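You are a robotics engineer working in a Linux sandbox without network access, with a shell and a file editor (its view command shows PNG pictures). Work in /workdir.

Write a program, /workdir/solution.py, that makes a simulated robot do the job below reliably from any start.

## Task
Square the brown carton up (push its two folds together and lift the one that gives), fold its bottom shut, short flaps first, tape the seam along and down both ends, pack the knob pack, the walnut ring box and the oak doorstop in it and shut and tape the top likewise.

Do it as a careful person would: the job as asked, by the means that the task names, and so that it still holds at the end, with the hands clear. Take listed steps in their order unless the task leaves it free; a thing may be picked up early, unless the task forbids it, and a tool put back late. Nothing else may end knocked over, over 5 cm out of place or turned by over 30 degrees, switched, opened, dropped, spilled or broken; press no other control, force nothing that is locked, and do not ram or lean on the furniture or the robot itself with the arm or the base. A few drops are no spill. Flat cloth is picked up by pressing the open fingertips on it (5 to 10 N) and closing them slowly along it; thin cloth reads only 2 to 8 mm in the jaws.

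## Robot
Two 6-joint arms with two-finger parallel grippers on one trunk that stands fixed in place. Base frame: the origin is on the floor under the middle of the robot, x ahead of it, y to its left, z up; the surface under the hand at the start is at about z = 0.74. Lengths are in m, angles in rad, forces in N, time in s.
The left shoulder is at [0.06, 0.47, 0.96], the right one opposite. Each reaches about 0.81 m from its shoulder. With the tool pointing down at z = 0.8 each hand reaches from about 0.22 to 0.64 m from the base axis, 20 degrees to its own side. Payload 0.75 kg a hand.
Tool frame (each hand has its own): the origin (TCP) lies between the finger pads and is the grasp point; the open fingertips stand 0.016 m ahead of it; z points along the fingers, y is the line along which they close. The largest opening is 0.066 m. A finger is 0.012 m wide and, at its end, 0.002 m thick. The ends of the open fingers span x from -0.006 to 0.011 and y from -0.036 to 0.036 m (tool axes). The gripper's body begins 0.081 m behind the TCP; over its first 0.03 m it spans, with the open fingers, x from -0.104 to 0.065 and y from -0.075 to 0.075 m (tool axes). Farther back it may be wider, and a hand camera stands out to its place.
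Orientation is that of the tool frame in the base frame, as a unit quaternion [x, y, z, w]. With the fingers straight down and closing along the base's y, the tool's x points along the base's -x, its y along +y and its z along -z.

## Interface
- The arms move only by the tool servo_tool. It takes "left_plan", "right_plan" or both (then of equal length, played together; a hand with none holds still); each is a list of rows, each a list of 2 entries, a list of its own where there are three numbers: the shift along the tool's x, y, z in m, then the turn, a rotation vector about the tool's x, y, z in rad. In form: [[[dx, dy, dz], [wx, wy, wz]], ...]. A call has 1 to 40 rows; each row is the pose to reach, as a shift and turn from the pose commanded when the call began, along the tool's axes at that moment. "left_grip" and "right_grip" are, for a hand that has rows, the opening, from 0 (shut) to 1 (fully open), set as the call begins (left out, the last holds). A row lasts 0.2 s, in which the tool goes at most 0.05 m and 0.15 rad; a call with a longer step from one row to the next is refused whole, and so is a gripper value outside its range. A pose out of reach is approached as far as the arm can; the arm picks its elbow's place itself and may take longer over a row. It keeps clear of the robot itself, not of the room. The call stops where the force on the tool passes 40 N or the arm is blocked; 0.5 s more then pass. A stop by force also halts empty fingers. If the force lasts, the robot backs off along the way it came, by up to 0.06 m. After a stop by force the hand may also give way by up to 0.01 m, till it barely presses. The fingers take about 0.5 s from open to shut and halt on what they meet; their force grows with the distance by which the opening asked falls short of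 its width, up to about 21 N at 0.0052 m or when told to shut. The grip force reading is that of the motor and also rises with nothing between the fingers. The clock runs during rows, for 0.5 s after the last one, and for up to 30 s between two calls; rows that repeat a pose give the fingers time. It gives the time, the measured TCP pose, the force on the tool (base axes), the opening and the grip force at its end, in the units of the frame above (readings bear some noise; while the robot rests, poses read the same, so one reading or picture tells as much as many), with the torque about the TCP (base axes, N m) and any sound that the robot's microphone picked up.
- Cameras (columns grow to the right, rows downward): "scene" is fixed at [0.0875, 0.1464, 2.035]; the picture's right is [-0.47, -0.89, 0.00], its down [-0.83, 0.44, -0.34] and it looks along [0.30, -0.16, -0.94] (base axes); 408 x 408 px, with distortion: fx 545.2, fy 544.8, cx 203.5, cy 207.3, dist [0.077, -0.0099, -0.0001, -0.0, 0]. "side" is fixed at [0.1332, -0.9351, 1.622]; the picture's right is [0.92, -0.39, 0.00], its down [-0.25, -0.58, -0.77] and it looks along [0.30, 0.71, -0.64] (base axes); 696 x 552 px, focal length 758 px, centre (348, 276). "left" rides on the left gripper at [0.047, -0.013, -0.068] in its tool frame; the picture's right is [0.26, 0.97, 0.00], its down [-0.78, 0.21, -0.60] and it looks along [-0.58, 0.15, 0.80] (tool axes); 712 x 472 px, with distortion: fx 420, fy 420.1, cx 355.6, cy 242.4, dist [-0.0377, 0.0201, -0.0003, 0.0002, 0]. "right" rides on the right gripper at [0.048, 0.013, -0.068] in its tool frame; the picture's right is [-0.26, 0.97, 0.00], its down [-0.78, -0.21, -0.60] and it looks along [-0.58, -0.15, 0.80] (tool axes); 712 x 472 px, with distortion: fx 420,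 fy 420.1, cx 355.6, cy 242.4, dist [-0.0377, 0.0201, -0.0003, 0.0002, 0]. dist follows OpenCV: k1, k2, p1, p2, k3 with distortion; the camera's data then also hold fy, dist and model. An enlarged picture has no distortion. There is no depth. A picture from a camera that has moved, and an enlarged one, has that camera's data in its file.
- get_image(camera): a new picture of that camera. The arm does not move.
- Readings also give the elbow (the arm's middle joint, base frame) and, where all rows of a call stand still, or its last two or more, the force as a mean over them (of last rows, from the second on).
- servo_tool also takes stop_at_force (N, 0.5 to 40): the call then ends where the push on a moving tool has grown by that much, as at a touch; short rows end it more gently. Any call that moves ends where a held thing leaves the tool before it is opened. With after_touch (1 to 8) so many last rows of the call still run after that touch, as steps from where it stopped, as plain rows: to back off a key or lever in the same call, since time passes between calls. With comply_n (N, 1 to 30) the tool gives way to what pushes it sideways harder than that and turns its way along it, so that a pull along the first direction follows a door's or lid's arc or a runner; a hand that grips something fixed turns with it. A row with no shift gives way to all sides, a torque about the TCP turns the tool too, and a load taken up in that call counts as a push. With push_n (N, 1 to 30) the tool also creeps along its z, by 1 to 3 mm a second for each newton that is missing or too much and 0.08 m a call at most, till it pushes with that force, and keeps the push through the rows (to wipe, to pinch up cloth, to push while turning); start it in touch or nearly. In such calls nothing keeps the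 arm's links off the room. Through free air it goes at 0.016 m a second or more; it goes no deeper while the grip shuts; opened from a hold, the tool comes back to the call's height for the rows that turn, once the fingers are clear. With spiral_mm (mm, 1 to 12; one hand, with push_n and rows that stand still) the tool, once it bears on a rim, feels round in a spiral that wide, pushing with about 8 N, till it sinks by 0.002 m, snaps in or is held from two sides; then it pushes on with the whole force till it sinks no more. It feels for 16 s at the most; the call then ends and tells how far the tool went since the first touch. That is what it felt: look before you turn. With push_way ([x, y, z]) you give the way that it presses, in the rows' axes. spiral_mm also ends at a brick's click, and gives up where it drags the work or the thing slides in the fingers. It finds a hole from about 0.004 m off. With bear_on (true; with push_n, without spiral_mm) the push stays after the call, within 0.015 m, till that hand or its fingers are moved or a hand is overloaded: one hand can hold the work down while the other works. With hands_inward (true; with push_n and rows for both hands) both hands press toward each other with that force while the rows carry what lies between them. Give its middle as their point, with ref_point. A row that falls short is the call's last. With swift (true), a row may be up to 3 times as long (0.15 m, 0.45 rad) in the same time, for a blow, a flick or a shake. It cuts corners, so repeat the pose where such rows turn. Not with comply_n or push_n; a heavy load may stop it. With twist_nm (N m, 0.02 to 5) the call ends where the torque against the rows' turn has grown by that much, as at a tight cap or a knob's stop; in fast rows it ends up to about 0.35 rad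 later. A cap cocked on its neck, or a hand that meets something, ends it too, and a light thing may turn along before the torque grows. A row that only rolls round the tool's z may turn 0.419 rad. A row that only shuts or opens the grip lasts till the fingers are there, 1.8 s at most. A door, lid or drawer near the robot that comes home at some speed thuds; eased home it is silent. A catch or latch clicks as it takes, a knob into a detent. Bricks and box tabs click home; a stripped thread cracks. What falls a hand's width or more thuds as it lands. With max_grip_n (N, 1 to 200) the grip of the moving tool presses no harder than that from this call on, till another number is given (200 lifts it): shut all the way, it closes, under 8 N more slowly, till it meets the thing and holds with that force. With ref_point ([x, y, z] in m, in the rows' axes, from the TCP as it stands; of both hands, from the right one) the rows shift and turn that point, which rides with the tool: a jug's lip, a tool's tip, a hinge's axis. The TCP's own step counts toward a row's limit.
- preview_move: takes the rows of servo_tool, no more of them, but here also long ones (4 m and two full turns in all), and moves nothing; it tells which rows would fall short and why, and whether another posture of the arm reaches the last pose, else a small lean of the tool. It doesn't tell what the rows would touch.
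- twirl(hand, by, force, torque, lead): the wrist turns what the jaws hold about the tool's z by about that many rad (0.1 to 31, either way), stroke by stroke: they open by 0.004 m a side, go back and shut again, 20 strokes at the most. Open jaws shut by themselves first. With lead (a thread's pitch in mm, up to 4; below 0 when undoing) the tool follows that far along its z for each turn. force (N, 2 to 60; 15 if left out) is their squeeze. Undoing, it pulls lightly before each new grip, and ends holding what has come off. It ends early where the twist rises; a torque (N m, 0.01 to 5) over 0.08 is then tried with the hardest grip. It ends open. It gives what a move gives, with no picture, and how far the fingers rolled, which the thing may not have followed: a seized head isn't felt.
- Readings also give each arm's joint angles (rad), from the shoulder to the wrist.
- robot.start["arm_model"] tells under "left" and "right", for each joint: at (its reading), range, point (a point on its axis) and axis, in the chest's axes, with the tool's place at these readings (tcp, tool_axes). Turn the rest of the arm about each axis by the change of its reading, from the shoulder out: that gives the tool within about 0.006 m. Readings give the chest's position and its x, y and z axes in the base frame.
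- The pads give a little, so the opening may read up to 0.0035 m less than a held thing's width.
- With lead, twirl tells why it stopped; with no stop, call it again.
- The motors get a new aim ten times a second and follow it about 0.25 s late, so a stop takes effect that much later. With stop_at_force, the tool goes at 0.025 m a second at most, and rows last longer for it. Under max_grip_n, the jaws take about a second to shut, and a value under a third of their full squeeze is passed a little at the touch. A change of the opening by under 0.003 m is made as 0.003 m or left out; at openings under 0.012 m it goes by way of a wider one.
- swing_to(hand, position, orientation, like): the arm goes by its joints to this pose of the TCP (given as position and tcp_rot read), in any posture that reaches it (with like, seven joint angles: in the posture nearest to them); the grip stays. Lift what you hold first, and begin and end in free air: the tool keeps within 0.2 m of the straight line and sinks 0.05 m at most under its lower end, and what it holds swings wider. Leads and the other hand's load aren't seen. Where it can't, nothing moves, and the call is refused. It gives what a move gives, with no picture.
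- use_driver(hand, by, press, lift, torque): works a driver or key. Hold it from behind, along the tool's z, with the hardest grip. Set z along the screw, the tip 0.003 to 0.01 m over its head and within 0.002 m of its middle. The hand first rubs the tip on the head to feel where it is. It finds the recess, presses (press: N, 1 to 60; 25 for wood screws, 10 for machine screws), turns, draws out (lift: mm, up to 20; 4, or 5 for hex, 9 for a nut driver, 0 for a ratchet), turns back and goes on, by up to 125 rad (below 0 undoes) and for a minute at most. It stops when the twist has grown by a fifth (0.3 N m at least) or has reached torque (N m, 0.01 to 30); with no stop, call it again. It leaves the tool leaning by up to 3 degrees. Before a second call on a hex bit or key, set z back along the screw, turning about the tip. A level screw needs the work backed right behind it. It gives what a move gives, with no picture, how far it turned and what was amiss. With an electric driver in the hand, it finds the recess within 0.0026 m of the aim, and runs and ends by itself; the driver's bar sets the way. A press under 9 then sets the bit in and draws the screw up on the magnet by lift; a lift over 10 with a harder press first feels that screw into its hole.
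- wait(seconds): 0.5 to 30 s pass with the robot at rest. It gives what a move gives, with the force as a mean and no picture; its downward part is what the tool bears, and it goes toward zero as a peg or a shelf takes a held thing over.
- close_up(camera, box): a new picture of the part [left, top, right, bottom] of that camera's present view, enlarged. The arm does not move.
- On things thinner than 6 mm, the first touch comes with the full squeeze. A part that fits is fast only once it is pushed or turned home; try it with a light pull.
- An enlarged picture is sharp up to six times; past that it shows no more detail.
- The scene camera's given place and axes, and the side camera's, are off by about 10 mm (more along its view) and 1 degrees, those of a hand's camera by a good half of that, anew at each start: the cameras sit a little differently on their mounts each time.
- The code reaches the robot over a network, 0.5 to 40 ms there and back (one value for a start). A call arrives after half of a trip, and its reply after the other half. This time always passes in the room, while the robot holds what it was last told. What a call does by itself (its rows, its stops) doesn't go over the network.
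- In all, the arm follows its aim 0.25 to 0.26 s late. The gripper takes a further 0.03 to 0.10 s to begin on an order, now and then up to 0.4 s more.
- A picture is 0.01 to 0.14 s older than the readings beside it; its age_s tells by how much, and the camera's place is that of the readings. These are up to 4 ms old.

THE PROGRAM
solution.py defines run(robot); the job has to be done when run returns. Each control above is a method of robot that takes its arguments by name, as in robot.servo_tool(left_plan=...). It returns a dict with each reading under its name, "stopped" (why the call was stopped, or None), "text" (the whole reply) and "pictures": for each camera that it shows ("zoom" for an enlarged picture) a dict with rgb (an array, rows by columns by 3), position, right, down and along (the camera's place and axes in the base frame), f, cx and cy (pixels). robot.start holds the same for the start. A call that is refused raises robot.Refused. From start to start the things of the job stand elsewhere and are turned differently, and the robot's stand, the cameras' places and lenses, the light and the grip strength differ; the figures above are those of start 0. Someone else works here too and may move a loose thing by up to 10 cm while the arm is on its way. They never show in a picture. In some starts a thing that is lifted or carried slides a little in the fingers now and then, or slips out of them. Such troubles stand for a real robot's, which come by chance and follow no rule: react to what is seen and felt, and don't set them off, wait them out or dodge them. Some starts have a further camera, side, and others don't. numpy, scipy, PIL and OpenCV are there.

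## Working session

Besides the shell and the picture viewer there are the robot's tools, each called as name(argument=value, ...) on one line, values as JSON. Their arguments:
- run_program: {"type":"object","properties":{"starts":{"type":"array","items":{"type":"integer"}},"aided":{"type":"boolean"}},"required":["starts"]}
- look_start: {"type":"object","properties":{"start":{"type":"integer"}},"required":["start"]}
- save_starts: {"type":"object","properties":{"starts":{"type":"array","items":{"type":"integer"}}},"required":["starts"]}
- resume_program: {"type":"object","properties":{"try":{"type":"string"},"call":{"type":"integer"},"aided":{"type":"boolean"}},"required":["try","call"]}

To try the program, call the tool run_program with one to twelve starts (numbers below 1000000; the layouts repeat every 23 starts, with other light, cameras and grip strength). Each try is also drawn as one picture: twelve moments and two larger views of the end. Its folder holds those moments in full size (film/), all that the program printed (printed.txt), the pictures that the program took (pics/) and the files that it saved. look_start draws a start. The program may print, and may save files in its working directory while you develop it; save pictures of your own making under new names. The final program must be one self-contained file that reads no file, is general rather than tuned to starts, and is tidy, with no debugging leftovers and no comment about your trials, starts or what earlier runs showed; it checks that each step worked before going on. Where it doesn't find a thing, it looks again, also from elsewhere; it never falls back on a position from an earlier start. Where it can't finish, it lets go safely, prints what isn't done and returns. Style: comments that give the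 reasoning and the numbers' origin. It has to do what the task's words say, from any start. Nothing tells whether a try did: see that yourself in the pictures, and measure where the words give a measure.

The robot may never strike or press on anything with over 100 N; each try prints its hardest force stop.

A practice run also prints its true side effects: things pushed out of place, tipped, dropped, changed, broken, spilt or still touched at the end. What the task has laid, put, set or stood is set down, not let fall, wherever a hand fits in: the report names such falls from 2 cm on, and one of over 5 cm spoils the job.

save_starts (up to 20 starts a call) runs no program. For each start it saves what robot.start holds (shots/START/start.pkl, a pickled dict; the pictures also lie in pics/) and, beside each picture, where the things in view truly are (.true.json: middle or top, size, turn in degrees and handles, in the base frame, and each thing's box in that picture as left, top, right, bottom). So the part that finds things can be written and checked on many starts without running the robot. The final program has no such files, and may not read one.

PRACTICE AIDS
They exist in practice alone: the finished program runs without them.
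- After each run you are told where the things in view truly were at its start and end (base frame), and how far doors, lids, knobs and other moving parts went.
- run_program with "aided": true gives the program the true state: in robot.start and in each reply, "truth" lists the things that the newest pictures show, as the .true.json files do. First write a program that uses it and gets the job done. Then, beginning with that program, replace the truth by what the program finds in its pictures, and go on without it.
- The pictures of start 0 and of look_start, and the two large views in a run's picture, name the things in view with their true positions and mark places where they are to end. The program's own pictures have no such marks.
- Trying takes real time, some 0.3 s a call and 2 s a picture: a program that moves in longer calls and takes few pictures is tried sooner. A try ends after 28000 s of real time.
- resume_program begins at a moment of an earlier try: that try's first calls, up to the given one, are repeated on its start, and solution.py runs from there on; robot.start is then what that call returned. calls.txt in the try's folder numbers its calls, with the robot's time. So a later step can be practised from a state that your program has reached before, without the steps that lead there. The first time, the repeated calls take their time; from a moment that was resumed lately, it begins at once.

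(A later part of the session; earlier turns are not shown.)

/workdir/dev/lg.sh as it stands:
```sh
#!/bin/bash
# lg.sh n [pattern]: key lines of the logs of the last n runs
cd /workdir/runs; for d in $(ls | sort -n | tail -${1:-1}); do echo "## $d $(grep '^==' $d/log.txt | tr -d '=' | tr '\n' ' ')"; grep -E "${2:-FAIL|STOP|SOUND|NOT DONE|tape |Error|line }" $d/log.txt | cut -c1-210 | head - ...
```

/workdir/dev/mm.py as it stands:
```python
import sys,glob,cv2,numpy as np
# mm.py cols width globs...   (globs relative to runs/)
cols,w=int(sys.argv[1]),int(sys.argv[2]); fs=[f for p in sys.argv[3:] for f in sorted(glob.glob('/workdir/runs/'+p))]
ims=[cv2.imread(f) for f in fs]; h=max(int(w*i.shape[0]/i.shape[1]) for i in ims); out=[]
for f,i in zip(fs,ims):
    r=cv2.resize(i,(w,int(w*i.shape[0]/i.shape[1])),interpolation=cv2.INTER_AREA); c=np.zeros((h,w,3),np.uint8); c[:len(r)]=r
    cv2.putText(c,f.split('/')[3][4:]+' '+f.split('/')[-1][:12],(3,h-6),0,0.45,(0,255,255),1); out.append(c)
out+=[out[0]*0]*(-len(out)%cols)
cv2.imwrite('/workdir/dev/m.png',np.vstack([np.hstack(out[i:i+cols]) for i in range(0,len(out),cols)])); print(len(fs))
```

run_program(starts=[2,18,1,3,5,6], aided=true)

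```text
start 2: the program ran to its end; ended at 1706 s after 972 calls; force stops 2, the hardest at 45 N; side effects: none; picture: runs/090_start2/film.png
truly, at the start (base frame, m): brown carton middle [0.352, -0.09, 0.742], turned -94.0 degrees; knob pack middle [0.533, 0.064, 0.756], turned 8.0 degrees; brown carton inside top [0.31, -0.087, 0.808], turned -94.0 degrees; walnut ring box middle [0.395, 0.084, 0.759], turned -30.0 degrees; oak doorstop middle [0.358, 0.196, 0.757], turned 122.0 degrees; brown carton left wall middle [0.354, -0.06, 0.748], turned to 2.0 degrees (shut 90.0, open 0.0); brown carton back wall middle [0.343, -0.219, 0.75], turned to 178.0 degrees (shut 90.0, open 0.0); brown carton left bottom flap middle [0.277, -0.054, 0.748], turned to 0.0 degrees (shut 90.0, open 0.0); brown carton front bottom flap middle [0.271, -0.084, 0.742], turned to 0.0 degrees (shut 90.0, open 0.0); brown carton back bottom flap middle [0.261, -0.214, 0.75], turned to 0.0 degrees (shut 90.0, open 0.0); brown carton left top flap middle [0.431, -0.065, 0.748], turned to 0.0 degrees (shut 90.0, open 0.0); brown carton front top flap middle [0.433, -0.096, 0.742], turned to 0.0 degrees (shut 90.0, open 0.0); brown carton right wall middle [0.34, -0.25, 0.744], turned to 2.0 degrees (shut 90.0, open 0.0); brown carton back top flap middle [0.424, -0.225, 0.75], turned to 0.0 degrees (shut 90.0, open 0.0); brown carton right bottom flap middle [0.263, -0.244, 0.744], turned to -0.0 degrees (shut 90.0, open 0.0); brown carton right top flap middle [0.418, -0.255, 0.744], turned to -0.0 degrees (shut 90.0, open 0.0)
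truly, at the end (base frame, m): brown carton middle [0.32, -0.089, 0.79], turned 146.0 degrees; knob pack middle [0.398, -0.073, 0.763], turned 56.0 degrees; brown carton inside top [0.358, -0.033, 0.748], turned 146.0 degrees; walnut ring box middle [0.371, -0.004, 0.762], turned -35.0 degrees; oak doorstop middle [0.31, -0.009, 0.764], turned -124.0 degrees; red tape gun middle [0.425, -0.435, 0.769], turned 19.0 degrees
truly, parts that move: brown carton left wall turns from 90 (shut) to 0 (open) degrees: 2 at the start, 2 to 135 on the way, 88.1 at the end; brown carton back wall turns from 90 (shut) to 0 (open) degrees: 178 at the start, 45 to 178 on the way, 91.9 at the end; brown carton left bottom flap turns from 90 (shut) to 0 (open) degrees: 0 at the start, -13 to 146.5 on the way, 89.6 at the end; brown carton front bottom flap turns from 90 (shut) to 0 (open) degrees: 0 at the start, 0 to 90.4 on the way, 90 at the end; brown carton back bottom flap turns from 90 (shut) to 0 (open) degrees: 0 at the start, 0 to 90.4 on the way, 90 at the end; brown carton left top flap turns from 90 (shut) to 0 (open) degrees: 0 at the start, 0 to 145.3 on the way, 88.1 at the end; brown carton front top flap turns from 90 (shut) to 0 (open) degrees: 0 at the start, -2.4 to 90.4 on the way, 53.1 at the end; brown carton right wall turns from 90 (shut) to 0 (open) degrees: 2 at the start, 2 to 135 on the way, 88.1 at the end

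start 18: the program ran to its end; ended at 1008 s after 578 calls; force stops 0; side effects: none; picture: runs/090_start18/film.png
truly, at the start (base frame, m): brown carton middle [0.341, -0.097, 0.742], turned -21.0 degrees; knob pack middle [0.433, 0.049, 0.756], turned 142.0 degrees; brown carton inside top [0.326, -0.136, 0.808], turned -21.0 degrees; walnut ring box middle [0.32, 0.132, 0.759], turned 68.0 degrees; oak doorstop middle [0.469, 0.224, 0.757], turned -31.0 degrees; brown carton left top flap middle [0.342, -0.014, 0.748], turned to 0.0 degrees (shut 90.0, open 0.0); brown carton front top flap middle [0.371, -0.021, 0.742], turned to 0.0 degrees (shut 90.0, open 0.0); brown carton left bottom flap middle [0.285, -0.158, 0.748], turned to 0.0 degrees (shut 90.0, open 0.0); brown carton front bottom flap middle [0.312, -0.173, 0.742], turned to 0.0 degrees (shut 90.0, open 0.0); brown carton back top flap middle [0.492, -0.069, 0.75], turned to 0.0 degrees (shut 90.0, open 0.0); brown carton left wall middle [0.313, -0.086, 0.748], turned to 2.0 degrees (shut 90.0, open 0.0); brown carton back bottom flap middle [0.433, -0.22, 0.75], turned to 0.0 degrees (shut 90.0, open 0.0); brown carton back wall middle [0.462, -0.145, 0.75], turned to 178.0 degrees (shut 90.0, open 0.0); brown carton right bottom flap middle [0.462, -0.228, 0.744], turned to -0.0 degrees (shut 90.0, open 0.0); red tape gun middle [0.423, -0.367, 0.769], turned 3.0 degrees; carton leaflet middle [0.71, -0.093, 0.873], turned -87.0 degrees
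truly, at the end (base frame, m): brown carton middle [0.328, -0.084, 0.854], turned -32.0 degrees; knob pack middle [0.548, -0.253, 0.756], turned 120.0 degrees; brown carton inside top [0.363, -0.028, 0.896], turned -32.0 degrees; walnut ring box middle [0.561, 0.263, 0.759], turned 91.0 degrees; oak doorstop middle [0.485, 0.24, 0.757], turned 120.0 degrees; red tape gun middle [0.423, -0.367, 0.769], turned 3.0 degrees
truly, parts that move: brown carton left top flap turns from 90 (shut) to 0 (open) degrees: 0 at the start, 0 to 0.4 on the way, 0.2 at the end; brown carton front top flap turns from 90 (shut) to 0 (open) degrees: 0 at the start, -0.6 to 1.8 on the way, 0.4 at the end; brown carton left bottom flap turns from 90 (shut) to 0 (open) degrees: 0 at the start, -12 to 16.6 on the way, 4.3 at the end; brown carton front bottom flap turns from 90 (shut) to 0 (open) degrees: 0 at the start, -1.2 to 3.1 on the way, 1.5 at the end; brown carton back top flap turns from 90 (shut) to 0 (open) degrees: 0 at the start, -0.3 to 1.8 on the way, 0.4 at the end; brown carton left wall turns from 90 (shut) to 0 (open) degrees: 2 at the start, 2 to 135 on the way, 87.8 at the end; brown carton back bottom flap turns from 90 (shut) to 0 (open) degrees: 0 at the start, -0.5 to 3 on the way, 1.4 at the end; brown carton back wall turns from 90 (shut) to 0 (open) degrees: 178 at the start, 45 to 178 on the way, 92.2 at the end

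start 1: the program ran to its end; ended at 1253 s after 639 calls; force stops 0; side effects: none; picture: runs/090_start1/film.png
truly, at the start (base frame, m): brown carton middle [0.457, -0.094, 0.742], turned -110.0 degrees; knob pack middle [0.571, 0.137, 0.756], turned 24.0 degrees; brown carton inside top [0.417, -0.079, 0.808], turned -110.0 degrees; walnut ring box middle [0.362, 0.078, 0.759], turned 71.0 degrees; oak doorstop middle [0.395, 0.205, 0.757], turned -154.0 degrees; brown carton back bottom flap middle [0.335, -0.187, 0.75], turned to 0.0 degrees (shut 90.0, open 0.0); brown carton back wall middle [0.412, -0.216, 0.75], turned to 178.0 degrees (shut 90.0, open 0.0); brown carton right bottom flap middle [0.329, -0.217, 0.744], turned to -0.0 degrees (shut 90.0, open 0.0); brown carton right wall middle [0.401, -0.244, 0.744], turned to 2.0 degrees (shut 90.0, open 0.0); brown carton left bottom flap middle [0.394, -0.039, 0.748], turned to 0.0 degrees (shut 90.0, open 0.0); brown carton back top flap middle [0.488, -0.244, 0.75], turned to 0.0 degrees (shut 90.0, open 0.0); brown carton front bottom flap middle [0.38, -0.066, 0.742], turned to 0.0 degrees (shut 90.0, open 0.0); brown carton right top flap middle [0.474, -0.271, 0.744], turned to -0.0 degrees (shut 90.0, open 0.0); brown carton left wall middle [0.467, -0.066, 0.748], turned to 2.0 degrees (shut 90.0, open 0.0); brown carton front top flap middle [0.533, -0.122, 0.742], turned to 0.0 degrees (shut 90.0, open 0.0); brown carton left top flap middle [0.54, -0.092, 0.748], turned to 0.0 degrees (shut 90.0, open 0.0)
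truly, at the end (base frame, m): brown carton middle [0.316, -0.069, 0.854], turned -40.0 degrees; knob pack middle [0.585, -0.286, 0.756], turned -150.0 degrees; brown carton inside top [0.36, -0.018, 0.896], turned -40.0 degrees; walnut ring box middle [0.609, -0.368, 0.759], turned 121.0 degrees; oak doorstop middle [0.574, 0.229, 0.757], turned 2.0 degrees; red tape gun middle [0.425, -0.408, 0.769], turned 17.0 degrees
truly, parts that move: brown carton back bottom flap turns from 90 (shut) to 0 (open) degrees: 0 at the start, 0 to 90.4 on the way, 50.5 at the end; brown carton back wall turns from 90 (shut) to 0 (open) degrees: 178 at the start, 45 to 178 on the way, 89 at the end; brown carton right bottom flap turns from 90 (shut) to 0 (open) degrees: -0 at the start, -11.1 to 147.1 on the way, 88.9 at the end; brown carton right wall turns from 90 (shut) to 0 (open) degrees: 2 at the start, 2 to 135 on the way, 91 at the end; brown carton left bottom flap turns from 90 (shut) to 0 (open) degrees: 0 at the start, -12.6 to 146 on the way, 88.3 at the end; brown carton back top flap turns from 90 (shut) to 0 (open) degrees: 0 at the start, -0.8 to 2.7 on the way, 1.6 at the end; brown carton front bottom flap turns from 90 (shut) to 0 (open) degrees: 0 at the start, -1.6 to 90.4 on the way, 53.1 at the end; brown carton right top flap turns from 90 (shut) to 0 (open) degrees: -0 at the start, -0 to -0 on the way, 0 at the end

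start 3: the program ran to its end; ended at 481 s after 257 calls; force stops 2, the hardest at 42 N; side effects: none; picture: runs/090_start3/film.png
truly, at the start (base frame, m): brown carton middle [0.499, -0.115, 0.742], turned -101.0 degrees; knob pack middle [0.5, 0.044, 0.756], turned -12.0 degrees; brown carton inside top [0.458, -0.107, 0.808], turned -101.0 degrees; walnut ring box middle [0.314, 0.145, 0.759], turned -36.0 degrees; oak doorstop middle [0.473, 0.191, 0.757], turned 162.0 degrees; brown carton front bottom flap middle [0.42, -0.099, 0.742], turned to 0.0 degrees (shut 90.0, open 0.0); brown carton left bottom flap middle [0.429, -0.07, 0.748], turned to 0.0 degrees (shut 90.0, open 0.0); brown carton back bottom flap middle [0.394, -0.227, 0.75], turned to 0.0 degrees (shut 90.0, open 0.0); brown carton right bottom flap middle [0.392, -0.257, 0.744], turned to -0.0 degrees (shut 90.0, open 0.0); brown carton left wall middle [0.505, -0.086, 0.748], turned to 2.0 degrees (shut 90.0, open 0.0); brown carton back wall middle [0.474, -0.242, 0.75], turned to 178.0 degrees (shut 90.0, open 0.0); brown carton right wall middle [0.468, -0.272, 0.744], turned to 2.0 degrees (shut 90.0, open 0.0); brown carton left top flap middle [0.581, -0.101, 0.748], turned to 0.0 degrees (shut 90.0, open 0.0); brown carton front top flap middle [0.579, -0.131, 0.742], turned to 0.0 degrees (shut 90.0, open 0.0); brown carton back top flap middle [0.554, -0.258, 0.75], turned to 0.0 degrees (shut 90.0, open 0.0); red tape gun middle [0.467, -0.42, 0.769], turned 6.0 degrees
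truly, at the end (base frame, m): knob pack middle [0.594, 0.193, 0.756], turned -90.0 degrees; brown carton inside top [0.331, -0.079, 0.808], turned -81.0 degrees; walnut ring box middle [0.601, -0.314, 0.759], turned -147.0 degrees; oak doorstop middle [0.521, 0.187, 0.757], turned -89.0 degrees
truly, parts that move: brown carton front bottom flap turns from 90 (shut) to 0 (open) degrees: 0 at the start, 0 to 0.3 on the way, 0.3 at the end; brown carton left bottom flap turns from 90 (shut) to 0 (open) degrees: 0 at the start, 0 to 0 on the way, 0 at the end; brown carton back bottom flap turns from 90 (shut) to 0 (open) degrees: 0 at the start, 0 to 0 on the way, 0 at the end; brown carton right bottom flap turns from 90 (shut) to 0 (open) degrees: -0 at the start, -0 to 0.1 on the way, 0.1 at the end; brown carton left wall turns from 90 (shut) to 0 (open) degrees: 2 at the start, 2 to 2 on the way, 2 at the end; brown carton back wall turns from 90 (shut) to 0 (open) degrees: 178 at the start, 178 to 178 on the way, 178 at the end; brown carton right wall turns from 90 (shut) to 0 (open) degrees: 2 at the start, 2 to 2 on the way, 2 at the end; brown carton left top flap turns from 90 (shut) to 0 (open) degrees: 0 at the start, 0 to 0 on the way, -0 at the end

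start 5: the program ran to its end; ended at 1493 s after 839 calls; force stops 0; side effects: none; picture: runs/090_start5/film.png
truly, at the start (base frame, m): brown carton middle [0.408, -0.118, 0.742], turned -118.0 degrees; knob pack middle [0.563, 0.187, 0.756], turned -176.0 degrees; brown carton inside top [0.371, -0.098, 0.808], turned -118.0 degrees; walnut ring box middle [0.391, 0.209, 0.759], turned -65.0 degrees; oak doorstop middle [0.446, 0.09, 0.757], turned 39.0 degrees; brown carton back wall middle [0.346, -0.232, 0.75], turned to 178.0 degrees (shut 90.0, open 0.0); brown carton back top flap middle [0.417, -0.271, 0.75], turned to 0.0 degrees (shut 90.0, open 0.0); brown carton back bottom flap middle [0.274, -0.194, 0.75], turned to 0.0 degrees (shut 90.0, open 0.0); brown carton left wall middle [0.422, -0.092, 0.748], turned to 2.0 degrees (shut 90.0, open 0.0); brown carton front top flap middle [0.479, -0.157, 0.742], turned to 0.0 degrees (shut 90.0, open 0.0); brown carton front bottom flap middle [0.336, -0.08, 0.742], turned to 0.0 degrees (shut 90.0, open 0.0); brown carton left top flap middle [0.49, -0.129, 0.748], turned to 0.0 degrees (shut 90.0, open 0.0); brown carton left bottom flap middle [0.354, -0.055, 0.748], turned to 0.0 degrees (shut 90.0, open 0.0); red tape gun middle [0.424, -0.414, 0.769], turned 10.0 degrees; carton leaflet middle [0.735, -0.159, 0.873], turned -93.0 degrees
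truly, at the end (base frame, m): brown carton middle [0.327, -0.086, 0.79], turned 146.0 degrees; knob pack middle [0.413, -0.056, 0.763], turned -124.0 degrees; brown carton inside top [0.365, -0.031, 0.748], turned 146.0 degrees; walnut ring box middle [0.341, -0.055, 0.764], turned 145.0 degrees; oak doorstop middle [0.319, 0.004, 0.764], turned 53.0 degrees; red tape gun middle [0.436, -0.492, 0.769], turned 40.0 degrees
truly, parts that move: brown carton back wall turns from 90 (shut) to 0 (open) degrees: 178 at the start, 45 to 178 on the way, 92.8 at the end; brown carton back top flap turns from 90 (shut) to 0 (open) degrees: 0 at the start, -0.5 to 88.5 on the way, 51 at the end; brown carton back bottom flap turns from 90 (shut) to 0 (open) degrees: 0 at the start, 0 to 90.4 on the way, 90 at the end; brown carton left wall turns from 90 (shut) to 0 (open) degrees: 2 at the start, 2 to 135 on the way, 87.2 at the end; brown carton front top flap turns from 90 (shut) to 0 (open) degrees: 0 at the start, -0.3 to 90.4 on the way, 53.1 at the end; brown carton front bottom flap turns from 90 (shut) to 0 (open) degrees: 0 at the start, 0 to 90.4 on the way, 90 at the end; brown carton left top flap turns from 90 (shut) to 0 (open) degrees: 0 at the start, 0 to 145.2 on the way, 88.5 at the end; brown carton left bottom flap turns from 90 (shut) to 0 (open) degrees: 0 at the start, -10.7 to 147.4 on the way, 89.6 at the end

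start 6: the program ran to its end; ended at 322 s after 158 calls; force stops 0; side effects: none; picture: runs/090_start6/film.png
truly, at the start (base frame, m): brown carton middle [0.321, -0.143, 0.742], turned -101.0 degrees; knob pack middle [0.517, -0.065, 0.756], turned -52.0 degrees; brown carton inside top [0.28, -0.135, 0.808], turned -101.0 degrees; walnut ring box middle [0.358, 0.026, 0.759], turned 142.0 degrees; oak doorstop middle [0.488, 0.101, 0.757], turned -169.0 degrees; brown carton back top flap middle [0.376, -0.286, 0.75], turned to 0.0 degrees (shut 90.0, open 0.0); brown carton back wall middle [0.297, -0.271, 0.75], turned to 178.0 degrees (shut 90.0, open 0.0); brown carton left bottom flap middle [0.251, -0.099, 0.748], turned to 0.0 degrees (shut 90.0, open 0.0); brown carton left wall middle [0.327, -0.114, 0.748], turned to 2.0 degrees (shut 90.0, open 0.0); brown carton front bottom flap middle [0.241, -0.128, 0.742], turned to 0.0 degrees (shut 90.0, open 0.0); brown carton front top flap middle [0.401, -0.159, 0.742], turned to 0.0 degrees (shut 90.0, open 0.0); brown carton back bottom flap middle [0.217, -0.255, 0.75], turned to 0.0 degrees (shut 90.0, open 0.0); brown carton left top flap middle [0.403, -0.128, 0.748], turned to 0.0 degrees (shut 90.0, open 0.0); red tape gun middle [0.415, -0.544, 0.769], turned 15.0 degrees; carton leaflet middle [0.706, -0.254, 0.873], turned -90.0 degrees
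truly, at the end (base frame, m): brown carton middle [0.321, -0.143, 0.742], turned -101.0 degrees; knob pack middle [0.517, -0.065, 0.756], turned -52.0 degrees; brown carton inside top [0.28, -0.135, 0.808], turned -101.0 degrees; walnut ring box middle [0.554, -0.441, 0.759], turned -146.0 degrees; oak doorstop middle [0.488, 0.101, 0.757], turned -169.0 degrees; red tape gun middle [0.415, -0.544, 0.769], turned 15.0 degrees
truly, parts that move: brown carton back top flap turns from 90 (shut) to 0 (open) degrees: 0 at the start, 0 to 0 on the way, 0 at the end; brown carton back wall turns from 90 (shut) to 0 (open) degrees: 178 at the start, 178 to 178 on the way, 178 at the end; brown carton left bottom flap turns from 90 (shut) to 0 (open) degrees: 0 at the start, 0 to 0 on the way, 0 at the end; brown carton left wall turns from 90 (shut) to 0 (open) degrees: 2 at the start, 2 to 2 on the way, 2 at the end; brown carton front bottom flap turns from 90 (shut) to 0 (open) degrees: 0 at the start, 0 to 0 on the way, 0 at the end; brown carton front top flap turns from 90 (shut) to 0 (open) degrees: 0 at the start, 0 to 0 on the way, 0 at the end; brown carton back bottom flap turns from 90 (shut) to 0 (open) degrees: 0 at the start, 0 to 0 on the way, 0 at the end; brown carton left top flap turns from 90 (shut) to 0 (open) degrees: 0 at the start, 0 to 0 on the way, 0 at the end
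```

```bash
cd /workdir
sed -i 's/cut -c1-210/cut -c1-150/' dev/lg.sh; dev/lg.sh 6 "FAIL|SOUND|NOT DONE|tape [01]|Error|line |hold seat.*0.02[0-9]'\]" 14 | sed 's/shut>seal>//; s/square_up>//; s/close_in>plan>//'
```

```text
## 090_start1  cal 49  survey 86  square 371  stand 400 
174 FAIL set_aside>pick>check_hold : the knob pack is not in the hand
210 FAIL set_aside>pick>close_in : the oak doorstop is not where the hands go for it
224 FAIL set_aside>pick>check_hold : the knob pack is not in the hand
228 FAIL let_go let_go>set_down>check_hold the knob pack is not in the hand
231 FAIL let_go let_go>set_down>check_hold the knob pack is not in the hand
483 hold seat [ -3   0  -5   0 -16   0] 0.22 ['0.066', '0.022']
483 FAIL bring_gun : it cannot be seen how the tape gun sits in the hand
555 hold seat [ 3 -1  8 -1 25 -1] 0.30 ['0.066', '0.022']
555 FAIL bring_gun : it cannot be seen how the tape gun sits in the hand
625 hold seat [ 1  0  9 -1 17  0] 0.19 ['0.066', '0.022']
625 FAIL bring_gun : it cannot be seen how the tape gun sits in the hand
NOT DONE bottom
## 090_start18  cal 55  survey 91  square 296  stand 325 
390 FAIL fold_long_flaps>fold_along>settle : stopped in row 2 (left hand): the arm was blocked (hand on something outside); the commanded po
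478 FAIL fold_long_flaps>fold_along>settle : stopped in row 2 (left hand): the arm was blocked (hand on something outside); the commanded po
573 FAIL fold_long_flaps>fold_along>settle : stopped in row 2 (left hand): the arm was blocked (hand on something outside); the commanded po
NOT DONE bottom
## 090_start2  cal 53  survey 91  square 252  stand 285  bottom 518  over 552  knob 631  doorstop 703  ring 735 
153 FAIL drag>settle : stopped in row 3 (right hand): the force on the tool passed its limit at 45 N (the readings are from
169 FAIL drag>settle : stopped in row 4 (right hand): the force on the tool passed its limit at 44 N (the readings are from
385 hold seat [  6   0   0   0 -15  -1] 0.21 ['0.066', '0.022']
385 FAIL bring_gun : it cannot be seen how the tape gun sits in the hand
456 hold seat [ 4  0  2  0 11 -1] 0.80 ['0.066', '0.022']
518 tape 1.00 [60. 60.]
835 hold seat [  8   1  -2   1 -20   0] 0.18 ['0.066', '0.022']
835 FAIL bring_gun : it cannot be seen how the tape gun sits in the hand
893 hold seat [ 3  0  1  0 31 -1] 0.44 ['0.066', '0.022']
893 FAIL bring_gun : it cannot be seen how the tape gun sits in the hand
958 hold seat [ 4  0  0  0 30  0] 0.38 ['0.066', '0.022']
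958 FAIL bring_gun : it cannot be seen how the tape gun sits in the hand
NOT DONE top
## 090_start3  cal 52  survey 87 
215 FAIL square : the fold did not give
235 FAIL drag>settle : stopped in row 4 (right hand): the force on the tool passed its limit at 40 N (the readings are from
252 FAIL drag>settle : stopped in row 4 (right hand): the force on the tool passed its limit at 42 N (the readings are from
NOT DONE square
## 090_start5  cal 56  survey 91  square 293  stand 320  bottom 481  over 515  knob 570  doorstop 605  ring 638 
173 FAIL set_aside>set_down>approach : the work is out of reach
418 hold seat [ 0  0  2  0  3 -1] 0.67 ['0.066', '0.022']
481 tape 1.00 [55. 60.]
731 FAIL take_gun : stopped in row 15 (right hand): the held thing left the tool; the commanded pose is now the measured
779 FAIL take_gun>close_in>find : the tape gun is not to be seen
835 FAIL take_gun>close_in>find : the tape gun is not to be seen
NOT DONE top
## 090_start6  cal 46  survey 81 
105 FAIL set_aside>set_down>approach>swing : stopped in row 19 (right hand): the held thing left the tool; the commanded pose is now the measured
120 FAIL drag>make_room>rearrange>find : the walnut ring box is not to be seen
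138 FAIL drag>make_room>rearrange>find : the walnut ring box is not to be seen
156 FAIL drag>make_room>rearrange>find : the walnut ring box is not to be seen
NOT DONE square
```

```bash
cd /workdir/runs; grep -E "take_gun|bring_gun" 090_start2/trace.txt | sed -n '5,14p' | cut -c1-150; echo; grep -E "^(15[1-3]) " 090_start2/trace.txt | cut -c1-170;  grep -E "^(23[3-5]) " 090_start3/trace.txt | cut -c1-170; echo; grep -E "^(20[5-9]|21[0-5]) servo" 090_start3/trace.txt | cut -c1-170; echo; grep -E "^(38[4-9]|390) servo" 090_start18/trace.txt | cut -c1-170; cd ..;  python3 dev/mm.py 4 330 '090_start18/shot_391_0.jpg' '090_start1/shot_484_0.jpg' '090_start2/shot_386_0.jpg' '090_start2/shot_894_0.jpg' '090_start5/shot_732_0.jpg' '090_start5/shot_780_0.jpg' '090_start6/shot_106_0.jpg' '090_start1/shot_175_0.jpg'
```

```text
380 servo grip<take_gun r [382 -477 760] c[5 0 3] F[-2 0 3] w22
381 servo take_gun<seal r [428 -446 1005] c[-3 1 15] F[6 1 -4] w22 [gun [458 -421 989] 18 t30]
383 servo bring_gun<seal r [616 -215 998] c[2 2 22] F[-10 -1 -4] w22 [gun [574 -241 968] -175 t69]
384 get_i hand_view<bring_gun
385 close zoom<bring_gun
447 servo settle<take_gun r [389 -465 817] c[-3 -9 -6] F[0 -1 1] w50
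448 servo settle<take_gun r [386 -469 810] c[-3 -13 -6] F[1 0 2] w50
449 servo settle<take_gun r [386 -475 810] c[-3 -12 -6] F[0 0 2] w50
450 servo settle<take_gun r [387 -474 760] c[-4 -12 -6] F[0 1 1] w50
451 servo grip<take_gun r [388 -475 760] c[-4 -12 -6] F[2 0 7] w22

151 servo settle<drag l [355 -75 766] c[5 -7 13] F[-4 5 2] w0 r [351 -227 767] c[1 2 2] F[0 0 0] w0
152 servo drag<square_up l [355 -74 754] c[-2 3 -13] F[-6 12 21] w0 r [348 -229 755] c[-3 -1 -9] F[-15 -12 31] w0
153 servo settle<drag l [356 -72 757] c[24 81 -13] F[-3 5 2] w0 r [350 -226 755] c[35 79 -10] F[3 2 -1] w0
233 servo settle<drag l [373 -66 766] c[-6 -8 4] F[-2 5 1] w0
234 servo drag<square_up l [374 -64 753] c[-13 2 -21] F[-7 13 22] w0 r [380 -217 756] c[-4 -3 -10] F[-12 -10 28] w0
235 servo settle<drag l [376 -62 757] c[3 32 -25] F[-2 5 2] w0 r [383 -212 756] c[-9 25 -11] F[1 1 -1] w0

205 servo settle<square r [375 -280 746] c[9 2 12] F[-1 0 -2] w0
206 servo settle<square r [376 -280 749] c[9 2 11] F[0 -1 -3] w0
207 servo square<square_up l [389 59 743] c[0 -4 4] F[-1 1 6] w0 r [379 -279 749] c[6 1 5] F[-1 0 2] w0
208 servo fold<square l [386 52 743] c[-13 -26 11] F[-3 15 6] w0 r [377 -271 749] c[1 16 9] F[-3 -10 1] w0
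210 servo fold<square l [386 53 742] c[-27 -44 19] F[-3 23 6] w0 r [378 -270 749] c[-4 29 15] F[-4 -18 0] w0
212 servo fold<square l [349 12 749] c[6 -7 13] F[-2 2 0] w0 r [366 -239 787] c[7 5 12] F[-2 -1 -3] w0 [carton [367 -78 742] -82 t0]
214 servo fold<square l [362 21 749] c[6 -1 7] F[1 -1 1] w0 r [372 -217 839] c[5 4 12] F[0 -1 -4] w0

384 servo settle<fold_long_flaps l [407 44 935] c[-2 -2 16] F[6 -4 2] w66 r [298 -107 949] c[5 3 8] F[-3 -3 -1] w0
385 servo settle<fold_long_flaps l [404 45 935] c[1 -4 24] F[1 -1 -2] w66
386 servo settle<fold_long_flaps l [406 44 947] c[1 -4 22] F[-3 2 -1] w66
387 servo settle<fold_along l [399 28 947] c[-29 -27 22] F[3 10 -2] w66 r [314 -85 942] c[10 9 17] F[-10 -13 0] w0
388 servo settle<fold_along l [403 26 945] c[-42 -34 23] F[15 7 0] w66 r [315 -84 947] c[11 11 19] F[-13 -16 0] w0
389 servo settle<fold_along l [404 28 943] c[-56 -42 25] F[18 10 1] w66 r [316 -84 947] c[11 12 21] F[-12 -19 0] w0
390 servo settle<fold_along l [406 27 943] c[-67 -49 27] F[0 1 0] w66
8
```

View /workdir/dev/m.png

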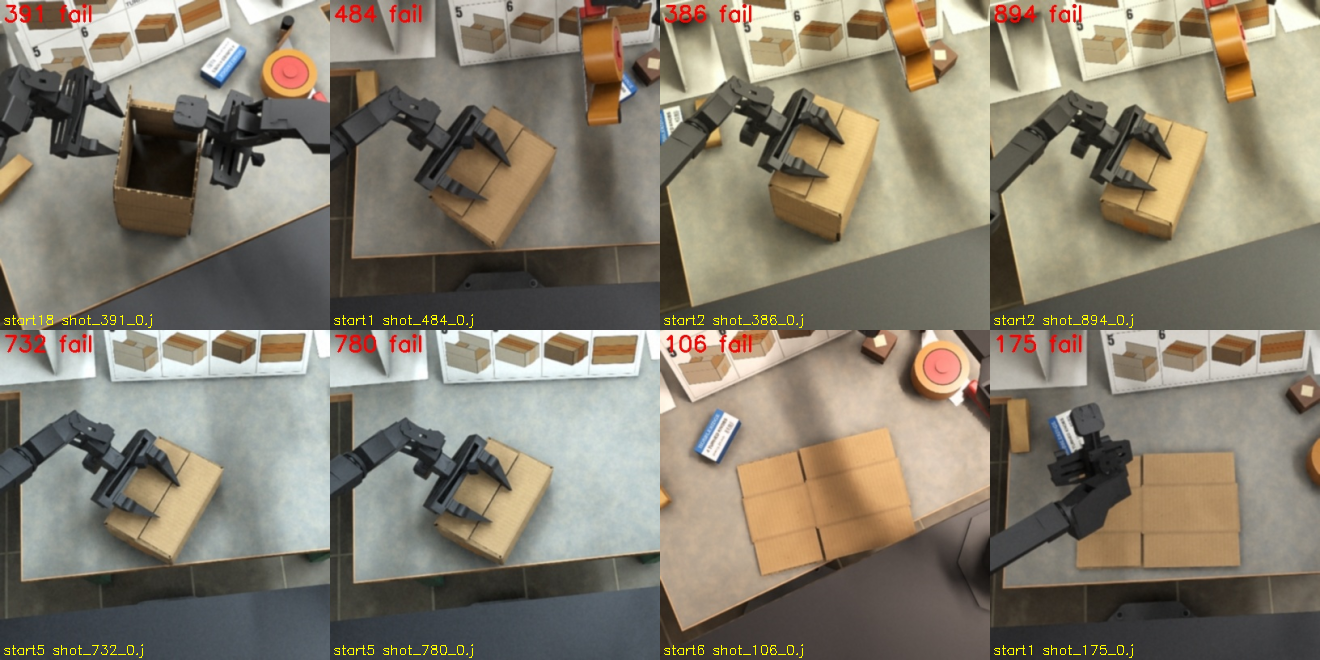

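```bash
cd /workdir/runs; sed -n '/^== stand/,/creased/p' 090_start18/log.txt | cut -c1-120 | grep -v "see [kow]" | head -14; echo; grep -E "^(16[5-9]|17[0-4]) " 090_start1/trace.txt | cut -c1-120; sed -n '/^16[0-9] see/,/^232/p' 090_start1/log.txt | grep -v "^Trouble" | cut -c1-100 | awk '$1>163' | grep -vE "see walnut" | head -24; echo; sed -n '/^731 FAIL/,/^779/p' 090_start5/log.txt | grep -E "gun|tape|FAIL" | cut -c1-110; grep -E "^(16[0-9]|17[0-3]) " 090_start5/log.txt | cut -c1-100
```

```text
== stand 325
326 see carton [371 -29] [-88   2   3   0   1   3] 0.91 1.00 | ([0.306, -0.028], -88.0)
328 see carton [371 -29] [-88   2   3   0   1   3] 0.95 1.00 | ([0.306, -0.028], -88.0)
334 15 : 311 -29 859 -88 90 W 88.8 lb13 rb14 | l 0 -1 1 w0 | r -1 2 1 w0
340 35 : 309 -49 855 -88 90 W 89.5 lb11 rb53 | l 3 4 -1 w0 | r 2 -3 1 w0
343 60 : 313 -67 854 -87 90 W 89.1 lb3 rb55 | l -2 0 -1 w0 | r 0 1 3 w0
349 85 : 312 -78 854 -86 90 W 87.4 lb4 rb33 | l 1 1 3 w0 | r 3 -1 1 w0
352 110 : 312 -80 854 -86 90 W 87.1 lb4 rb32 | l 0 -1 1 w0 | r 0 1 1 w0
355 135 : 312 -80 854 -86 90 W 87.1 lb4 rb33 | l 0 0 1 w0 | r 0 1 0 w0
357 155 : 312 -80 854 -86 90 W 87.1 lb4 rb37 | l -2 8 -7 w0 | r 0 -7 -5 w0
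361 see carton [374 -31] [-86   0  82  85   3  -4] 0.39 1.00 | ([0.31, -0.081], -86.0)
363 see carton [377 -81] [-86   3  85  85   2  -2] 0.96 0.90 | ([0.31, -0.081], -86.0)
364 creased : 310 -81 854 -86 90 W None rb34 | l -1 -1 3 w0 | r -2 -1 1 w0

165 close zoom<close_view
166 close zoom<close_view
167 close zoom<close_view
168 servo swing<approach l [505 101 800] c[5 -3 12] F[-5 8 1] w66
169 get_i hand_view<close_in
170 servo settle<pick l [554 124 787] c[5 -4 13] F[-6 8 3] w66
171 servo settle<pick l [555 123 788] c[5 -4 13] F[-5 8 2] w66
172 servo settle<pick l [554 125 761] c[5 -5 12] F[-5 7 3] w66
173 servo grip<pick l [555 124 760] c[5 -5 13] F[-2 1 2] w53
174 servo pick<set_aside l [511 101 796] c[5 -5 28] F[6 -8 -3] w53 [pack [528 116 792] 23 t1]
164 see knob p [575 132] [23] 1.00 1.00 | ([0.571, 0.137], 24.0)
165 see oak do [580 224] [1] 0.90 1.00 | ([0.574, 0.229], 2.0)
167 see knob p [575 132] [23] 0.97 1.00 | ([0.571, 0.137], 24.0)
169 see knob p [577 133] [22] 0.81 0.91 | ([0.571, 0.137], 24.0)
174 FAIL set_aside>pick>check_hold : the knob pack is not in the hand
179 hold seat [ 2 -1 -2 -1 -1  3] 0.83 ['0.050', '0.000']
189 see knob p [576 135] [19] 0.99 1.00 | ([0.572, 0.141], 20.0)
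190 see oak do [580 224] [2] 0.88 1.00 | ([0.574, 0.229], 2.0)
192 see oak do [580 224] [1] 0.89 1.00 | ([0.574, 0.229], 2.0)
196 see oak do [584 222] [2] 0.67 0.50 | ([0.574, 0.229], 2.0)
198 see oak do [580 224] [1] 0.88 1.00 | ([0.574, 0.229], 2.0)
200 see oak do [584 222] [2] 0.69 0.47 | ([0.574, 0.229], 2.0)
202 see oak do [580 224] [1] 0.88 1.00 | ([0.574, 0.229], 2.0)
204 see oak do [583 222] [1] 0.62 0.46 | ([0.574, 0.229], 2.0)
206 see oak do [580 224] [1] 0.90 1.00 | ([0.574, 0.229], 2.0)
208 see oak do [583 222] [2] 0.69 0.46 | ([0.574, 0.229], 2.0)
210 see oak do [580 224] [1] 0.88 1.00 | ([0.574, 0.229], 2.0)
210 FAIL set_aside>pick>close_in : the oak doorstop is not where the hands go for it
212 see knob p [576 135] [19] 1.00 1.00 | ([0.572, 0.141], 20.0)
216 see knob p [579 135] [18] 0.75 0.94 | ([0.572, 0.141], 20.0)
224 FAIL set_aside>pick>check_hold : the knob pack is not in the hand
228 FAIL let_go let_go>set_down>check_hold the knob pack is not in the hand
231 FAIL let_go let_go>set_down>check_hold the knob pack is not in the hand
235 hold seat [ 0 -1 -5 -1 -1  3] 0.89 ['0.051', '0.000']

731 FAIL shut>seal>take_gun : stopped in row 15 (right hand): the held thing left the tool; the commanded pose
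766 see tape g [ 417 -413] [17] 0.04 0.56 | 
769 see tape g [ 425 -437] [-53] 0.43 0.84 | 
773 see tape g [ 419 -459] [-19] 0.44 1.00 | 
776 see tape g [ 423 -446] [-40] 0.52 1.00 | 
779 see tape g [ 649 -329] [-14] 0.25 1.00 | 
163 see walnut [392 206] [25] 1.00 0.66 | ([0.391, 0.209], -65.0)
173 hold seat [  6   0  -5  -2 -12   3] 0.75 ['0.055', '0.000']
173 FAIL set_aside>set_down>approach : the work is out of reach
```

```bash
cd /workdir; grep -E "^(72[89]|73[0-6]) " runs/090_start5/trace.txt | cut -c1-130; grep -E "^(9[7-9]|10[0-6]) " runs/090_start6/trace.txt | cut -c1-130;  grep -E " (15|35|60) : " runs/090_start18/log.txt | cut -c1-80 | sed -n '5,20p'; ls runs/090_start5/see_7[67]* ; python3 dev/mm.py 3 400 '090_start5/see_769_0.jpg' '090_start5/see_773_0.jpg' '090_start1/see_204_0.jpg'
```

```text
728 servo settle<take_gun r [372 -435 759] c[6 2 3] F[-3 -1 1] w50
729 servo settle<take_gun r [376 -435 760] c[6 2 3] F[-4 -1 1] w50
730 servo grip<take_gun r [376 -435 760] c[6 1 3] F[-4 -1 2] w22
731 servo take_gun<seal r [460 -412 922] c[-39 7 98] F[0 0 0] w0
732 close zoom<shot
733 servo let_go<_dlg l [357 -27 972] c[3 1 13] F[0 -1 -2] w66 [gun [436 -492 769] 40 t0]
734 servo swing<park l [322 449 1135] c[2 -1 -2] F[2 1 1] w66 r [177 -571 1026] c[-2 -1 -2] F[2 -2 2] w0
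735 close zoom<close_view
736 servo swing<approach l [430 80 941] c[2 -2 -3] F[-5 3 0] w66 r [350 -268 959] c[3 5 2] F[-2 -2 -1] w0
97 servo settle<pick r [360 28 763] c[6 3 16] F[4 6 0] w66
98 servo settle<pick r [361 26 763] c[5 6 19] F[0 -1 -2] w66
99 servo settle<pick r [362 27 770] c[4 8 17] F[-4 -5 0] w66
100 servo settle<pick r [364 30 775] c[1 6 10] F[-6 -8 0] w66
101 servo grip<pick r [365 30 775] c[0 6 10] F[-4 -8 0] w53
102 servo pick<set_aside r [352 15 839] c[1 5 25] F[6 9 -1] w53 [box [347 9 823] 142 t1]
103 get_i hand_view<check_hold
104 servo swing<approach r [230 -617 1030] c[1 -1 3] F[3 -1 1] w53 [box [229 -623 1015] 142 t15]
105 servo swing<approach r [566 -463 848] c[5 4 9] F[-3 0 0] w0 [box [554 -441 759] -146 t0]
106 close zoom<shot
422 15 : 308 -40 854 -90 90 W 86.5 lb4 rb34 | l -1 1 1 w0 | r 0 -1 0 w0
426 35 : 307 -41 858 -90 90 W 86.2 lb7 rb51 | l -1 -1 -1 w0 | r 0 0 1 w0
431 60 : 305 -71 854 -87 90 W 86.6 lb4 rb35 | l 1 1 0 w0 | r 1 0 2 w0
514 15 : 311 -38 854 -89 90 W 86.7 lb4 rb35 | l 0 1 0 w0 | r 0 0 0 w0
518 35 : 309 -44 854 -89 90 W 86.7 lb8 rb48 | l -2 -2 2 w0 | r -1 1 2 w0
523 60 : 305 -72 854 -85 90 W 85.9 lb4 rb35 | l 0 1 0 w0 | r 0 0 0 w0
runs/090_start5/see_764_0.jpg
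runs/090_start5/see_766_0.jpg
runs/090_start5/see_769_0.jpg
runs/090_start5/see_773_0.jpg
runs/090_start5/see_776_0.jpg
runs/090_start5/see_779_0.jpg
3
```

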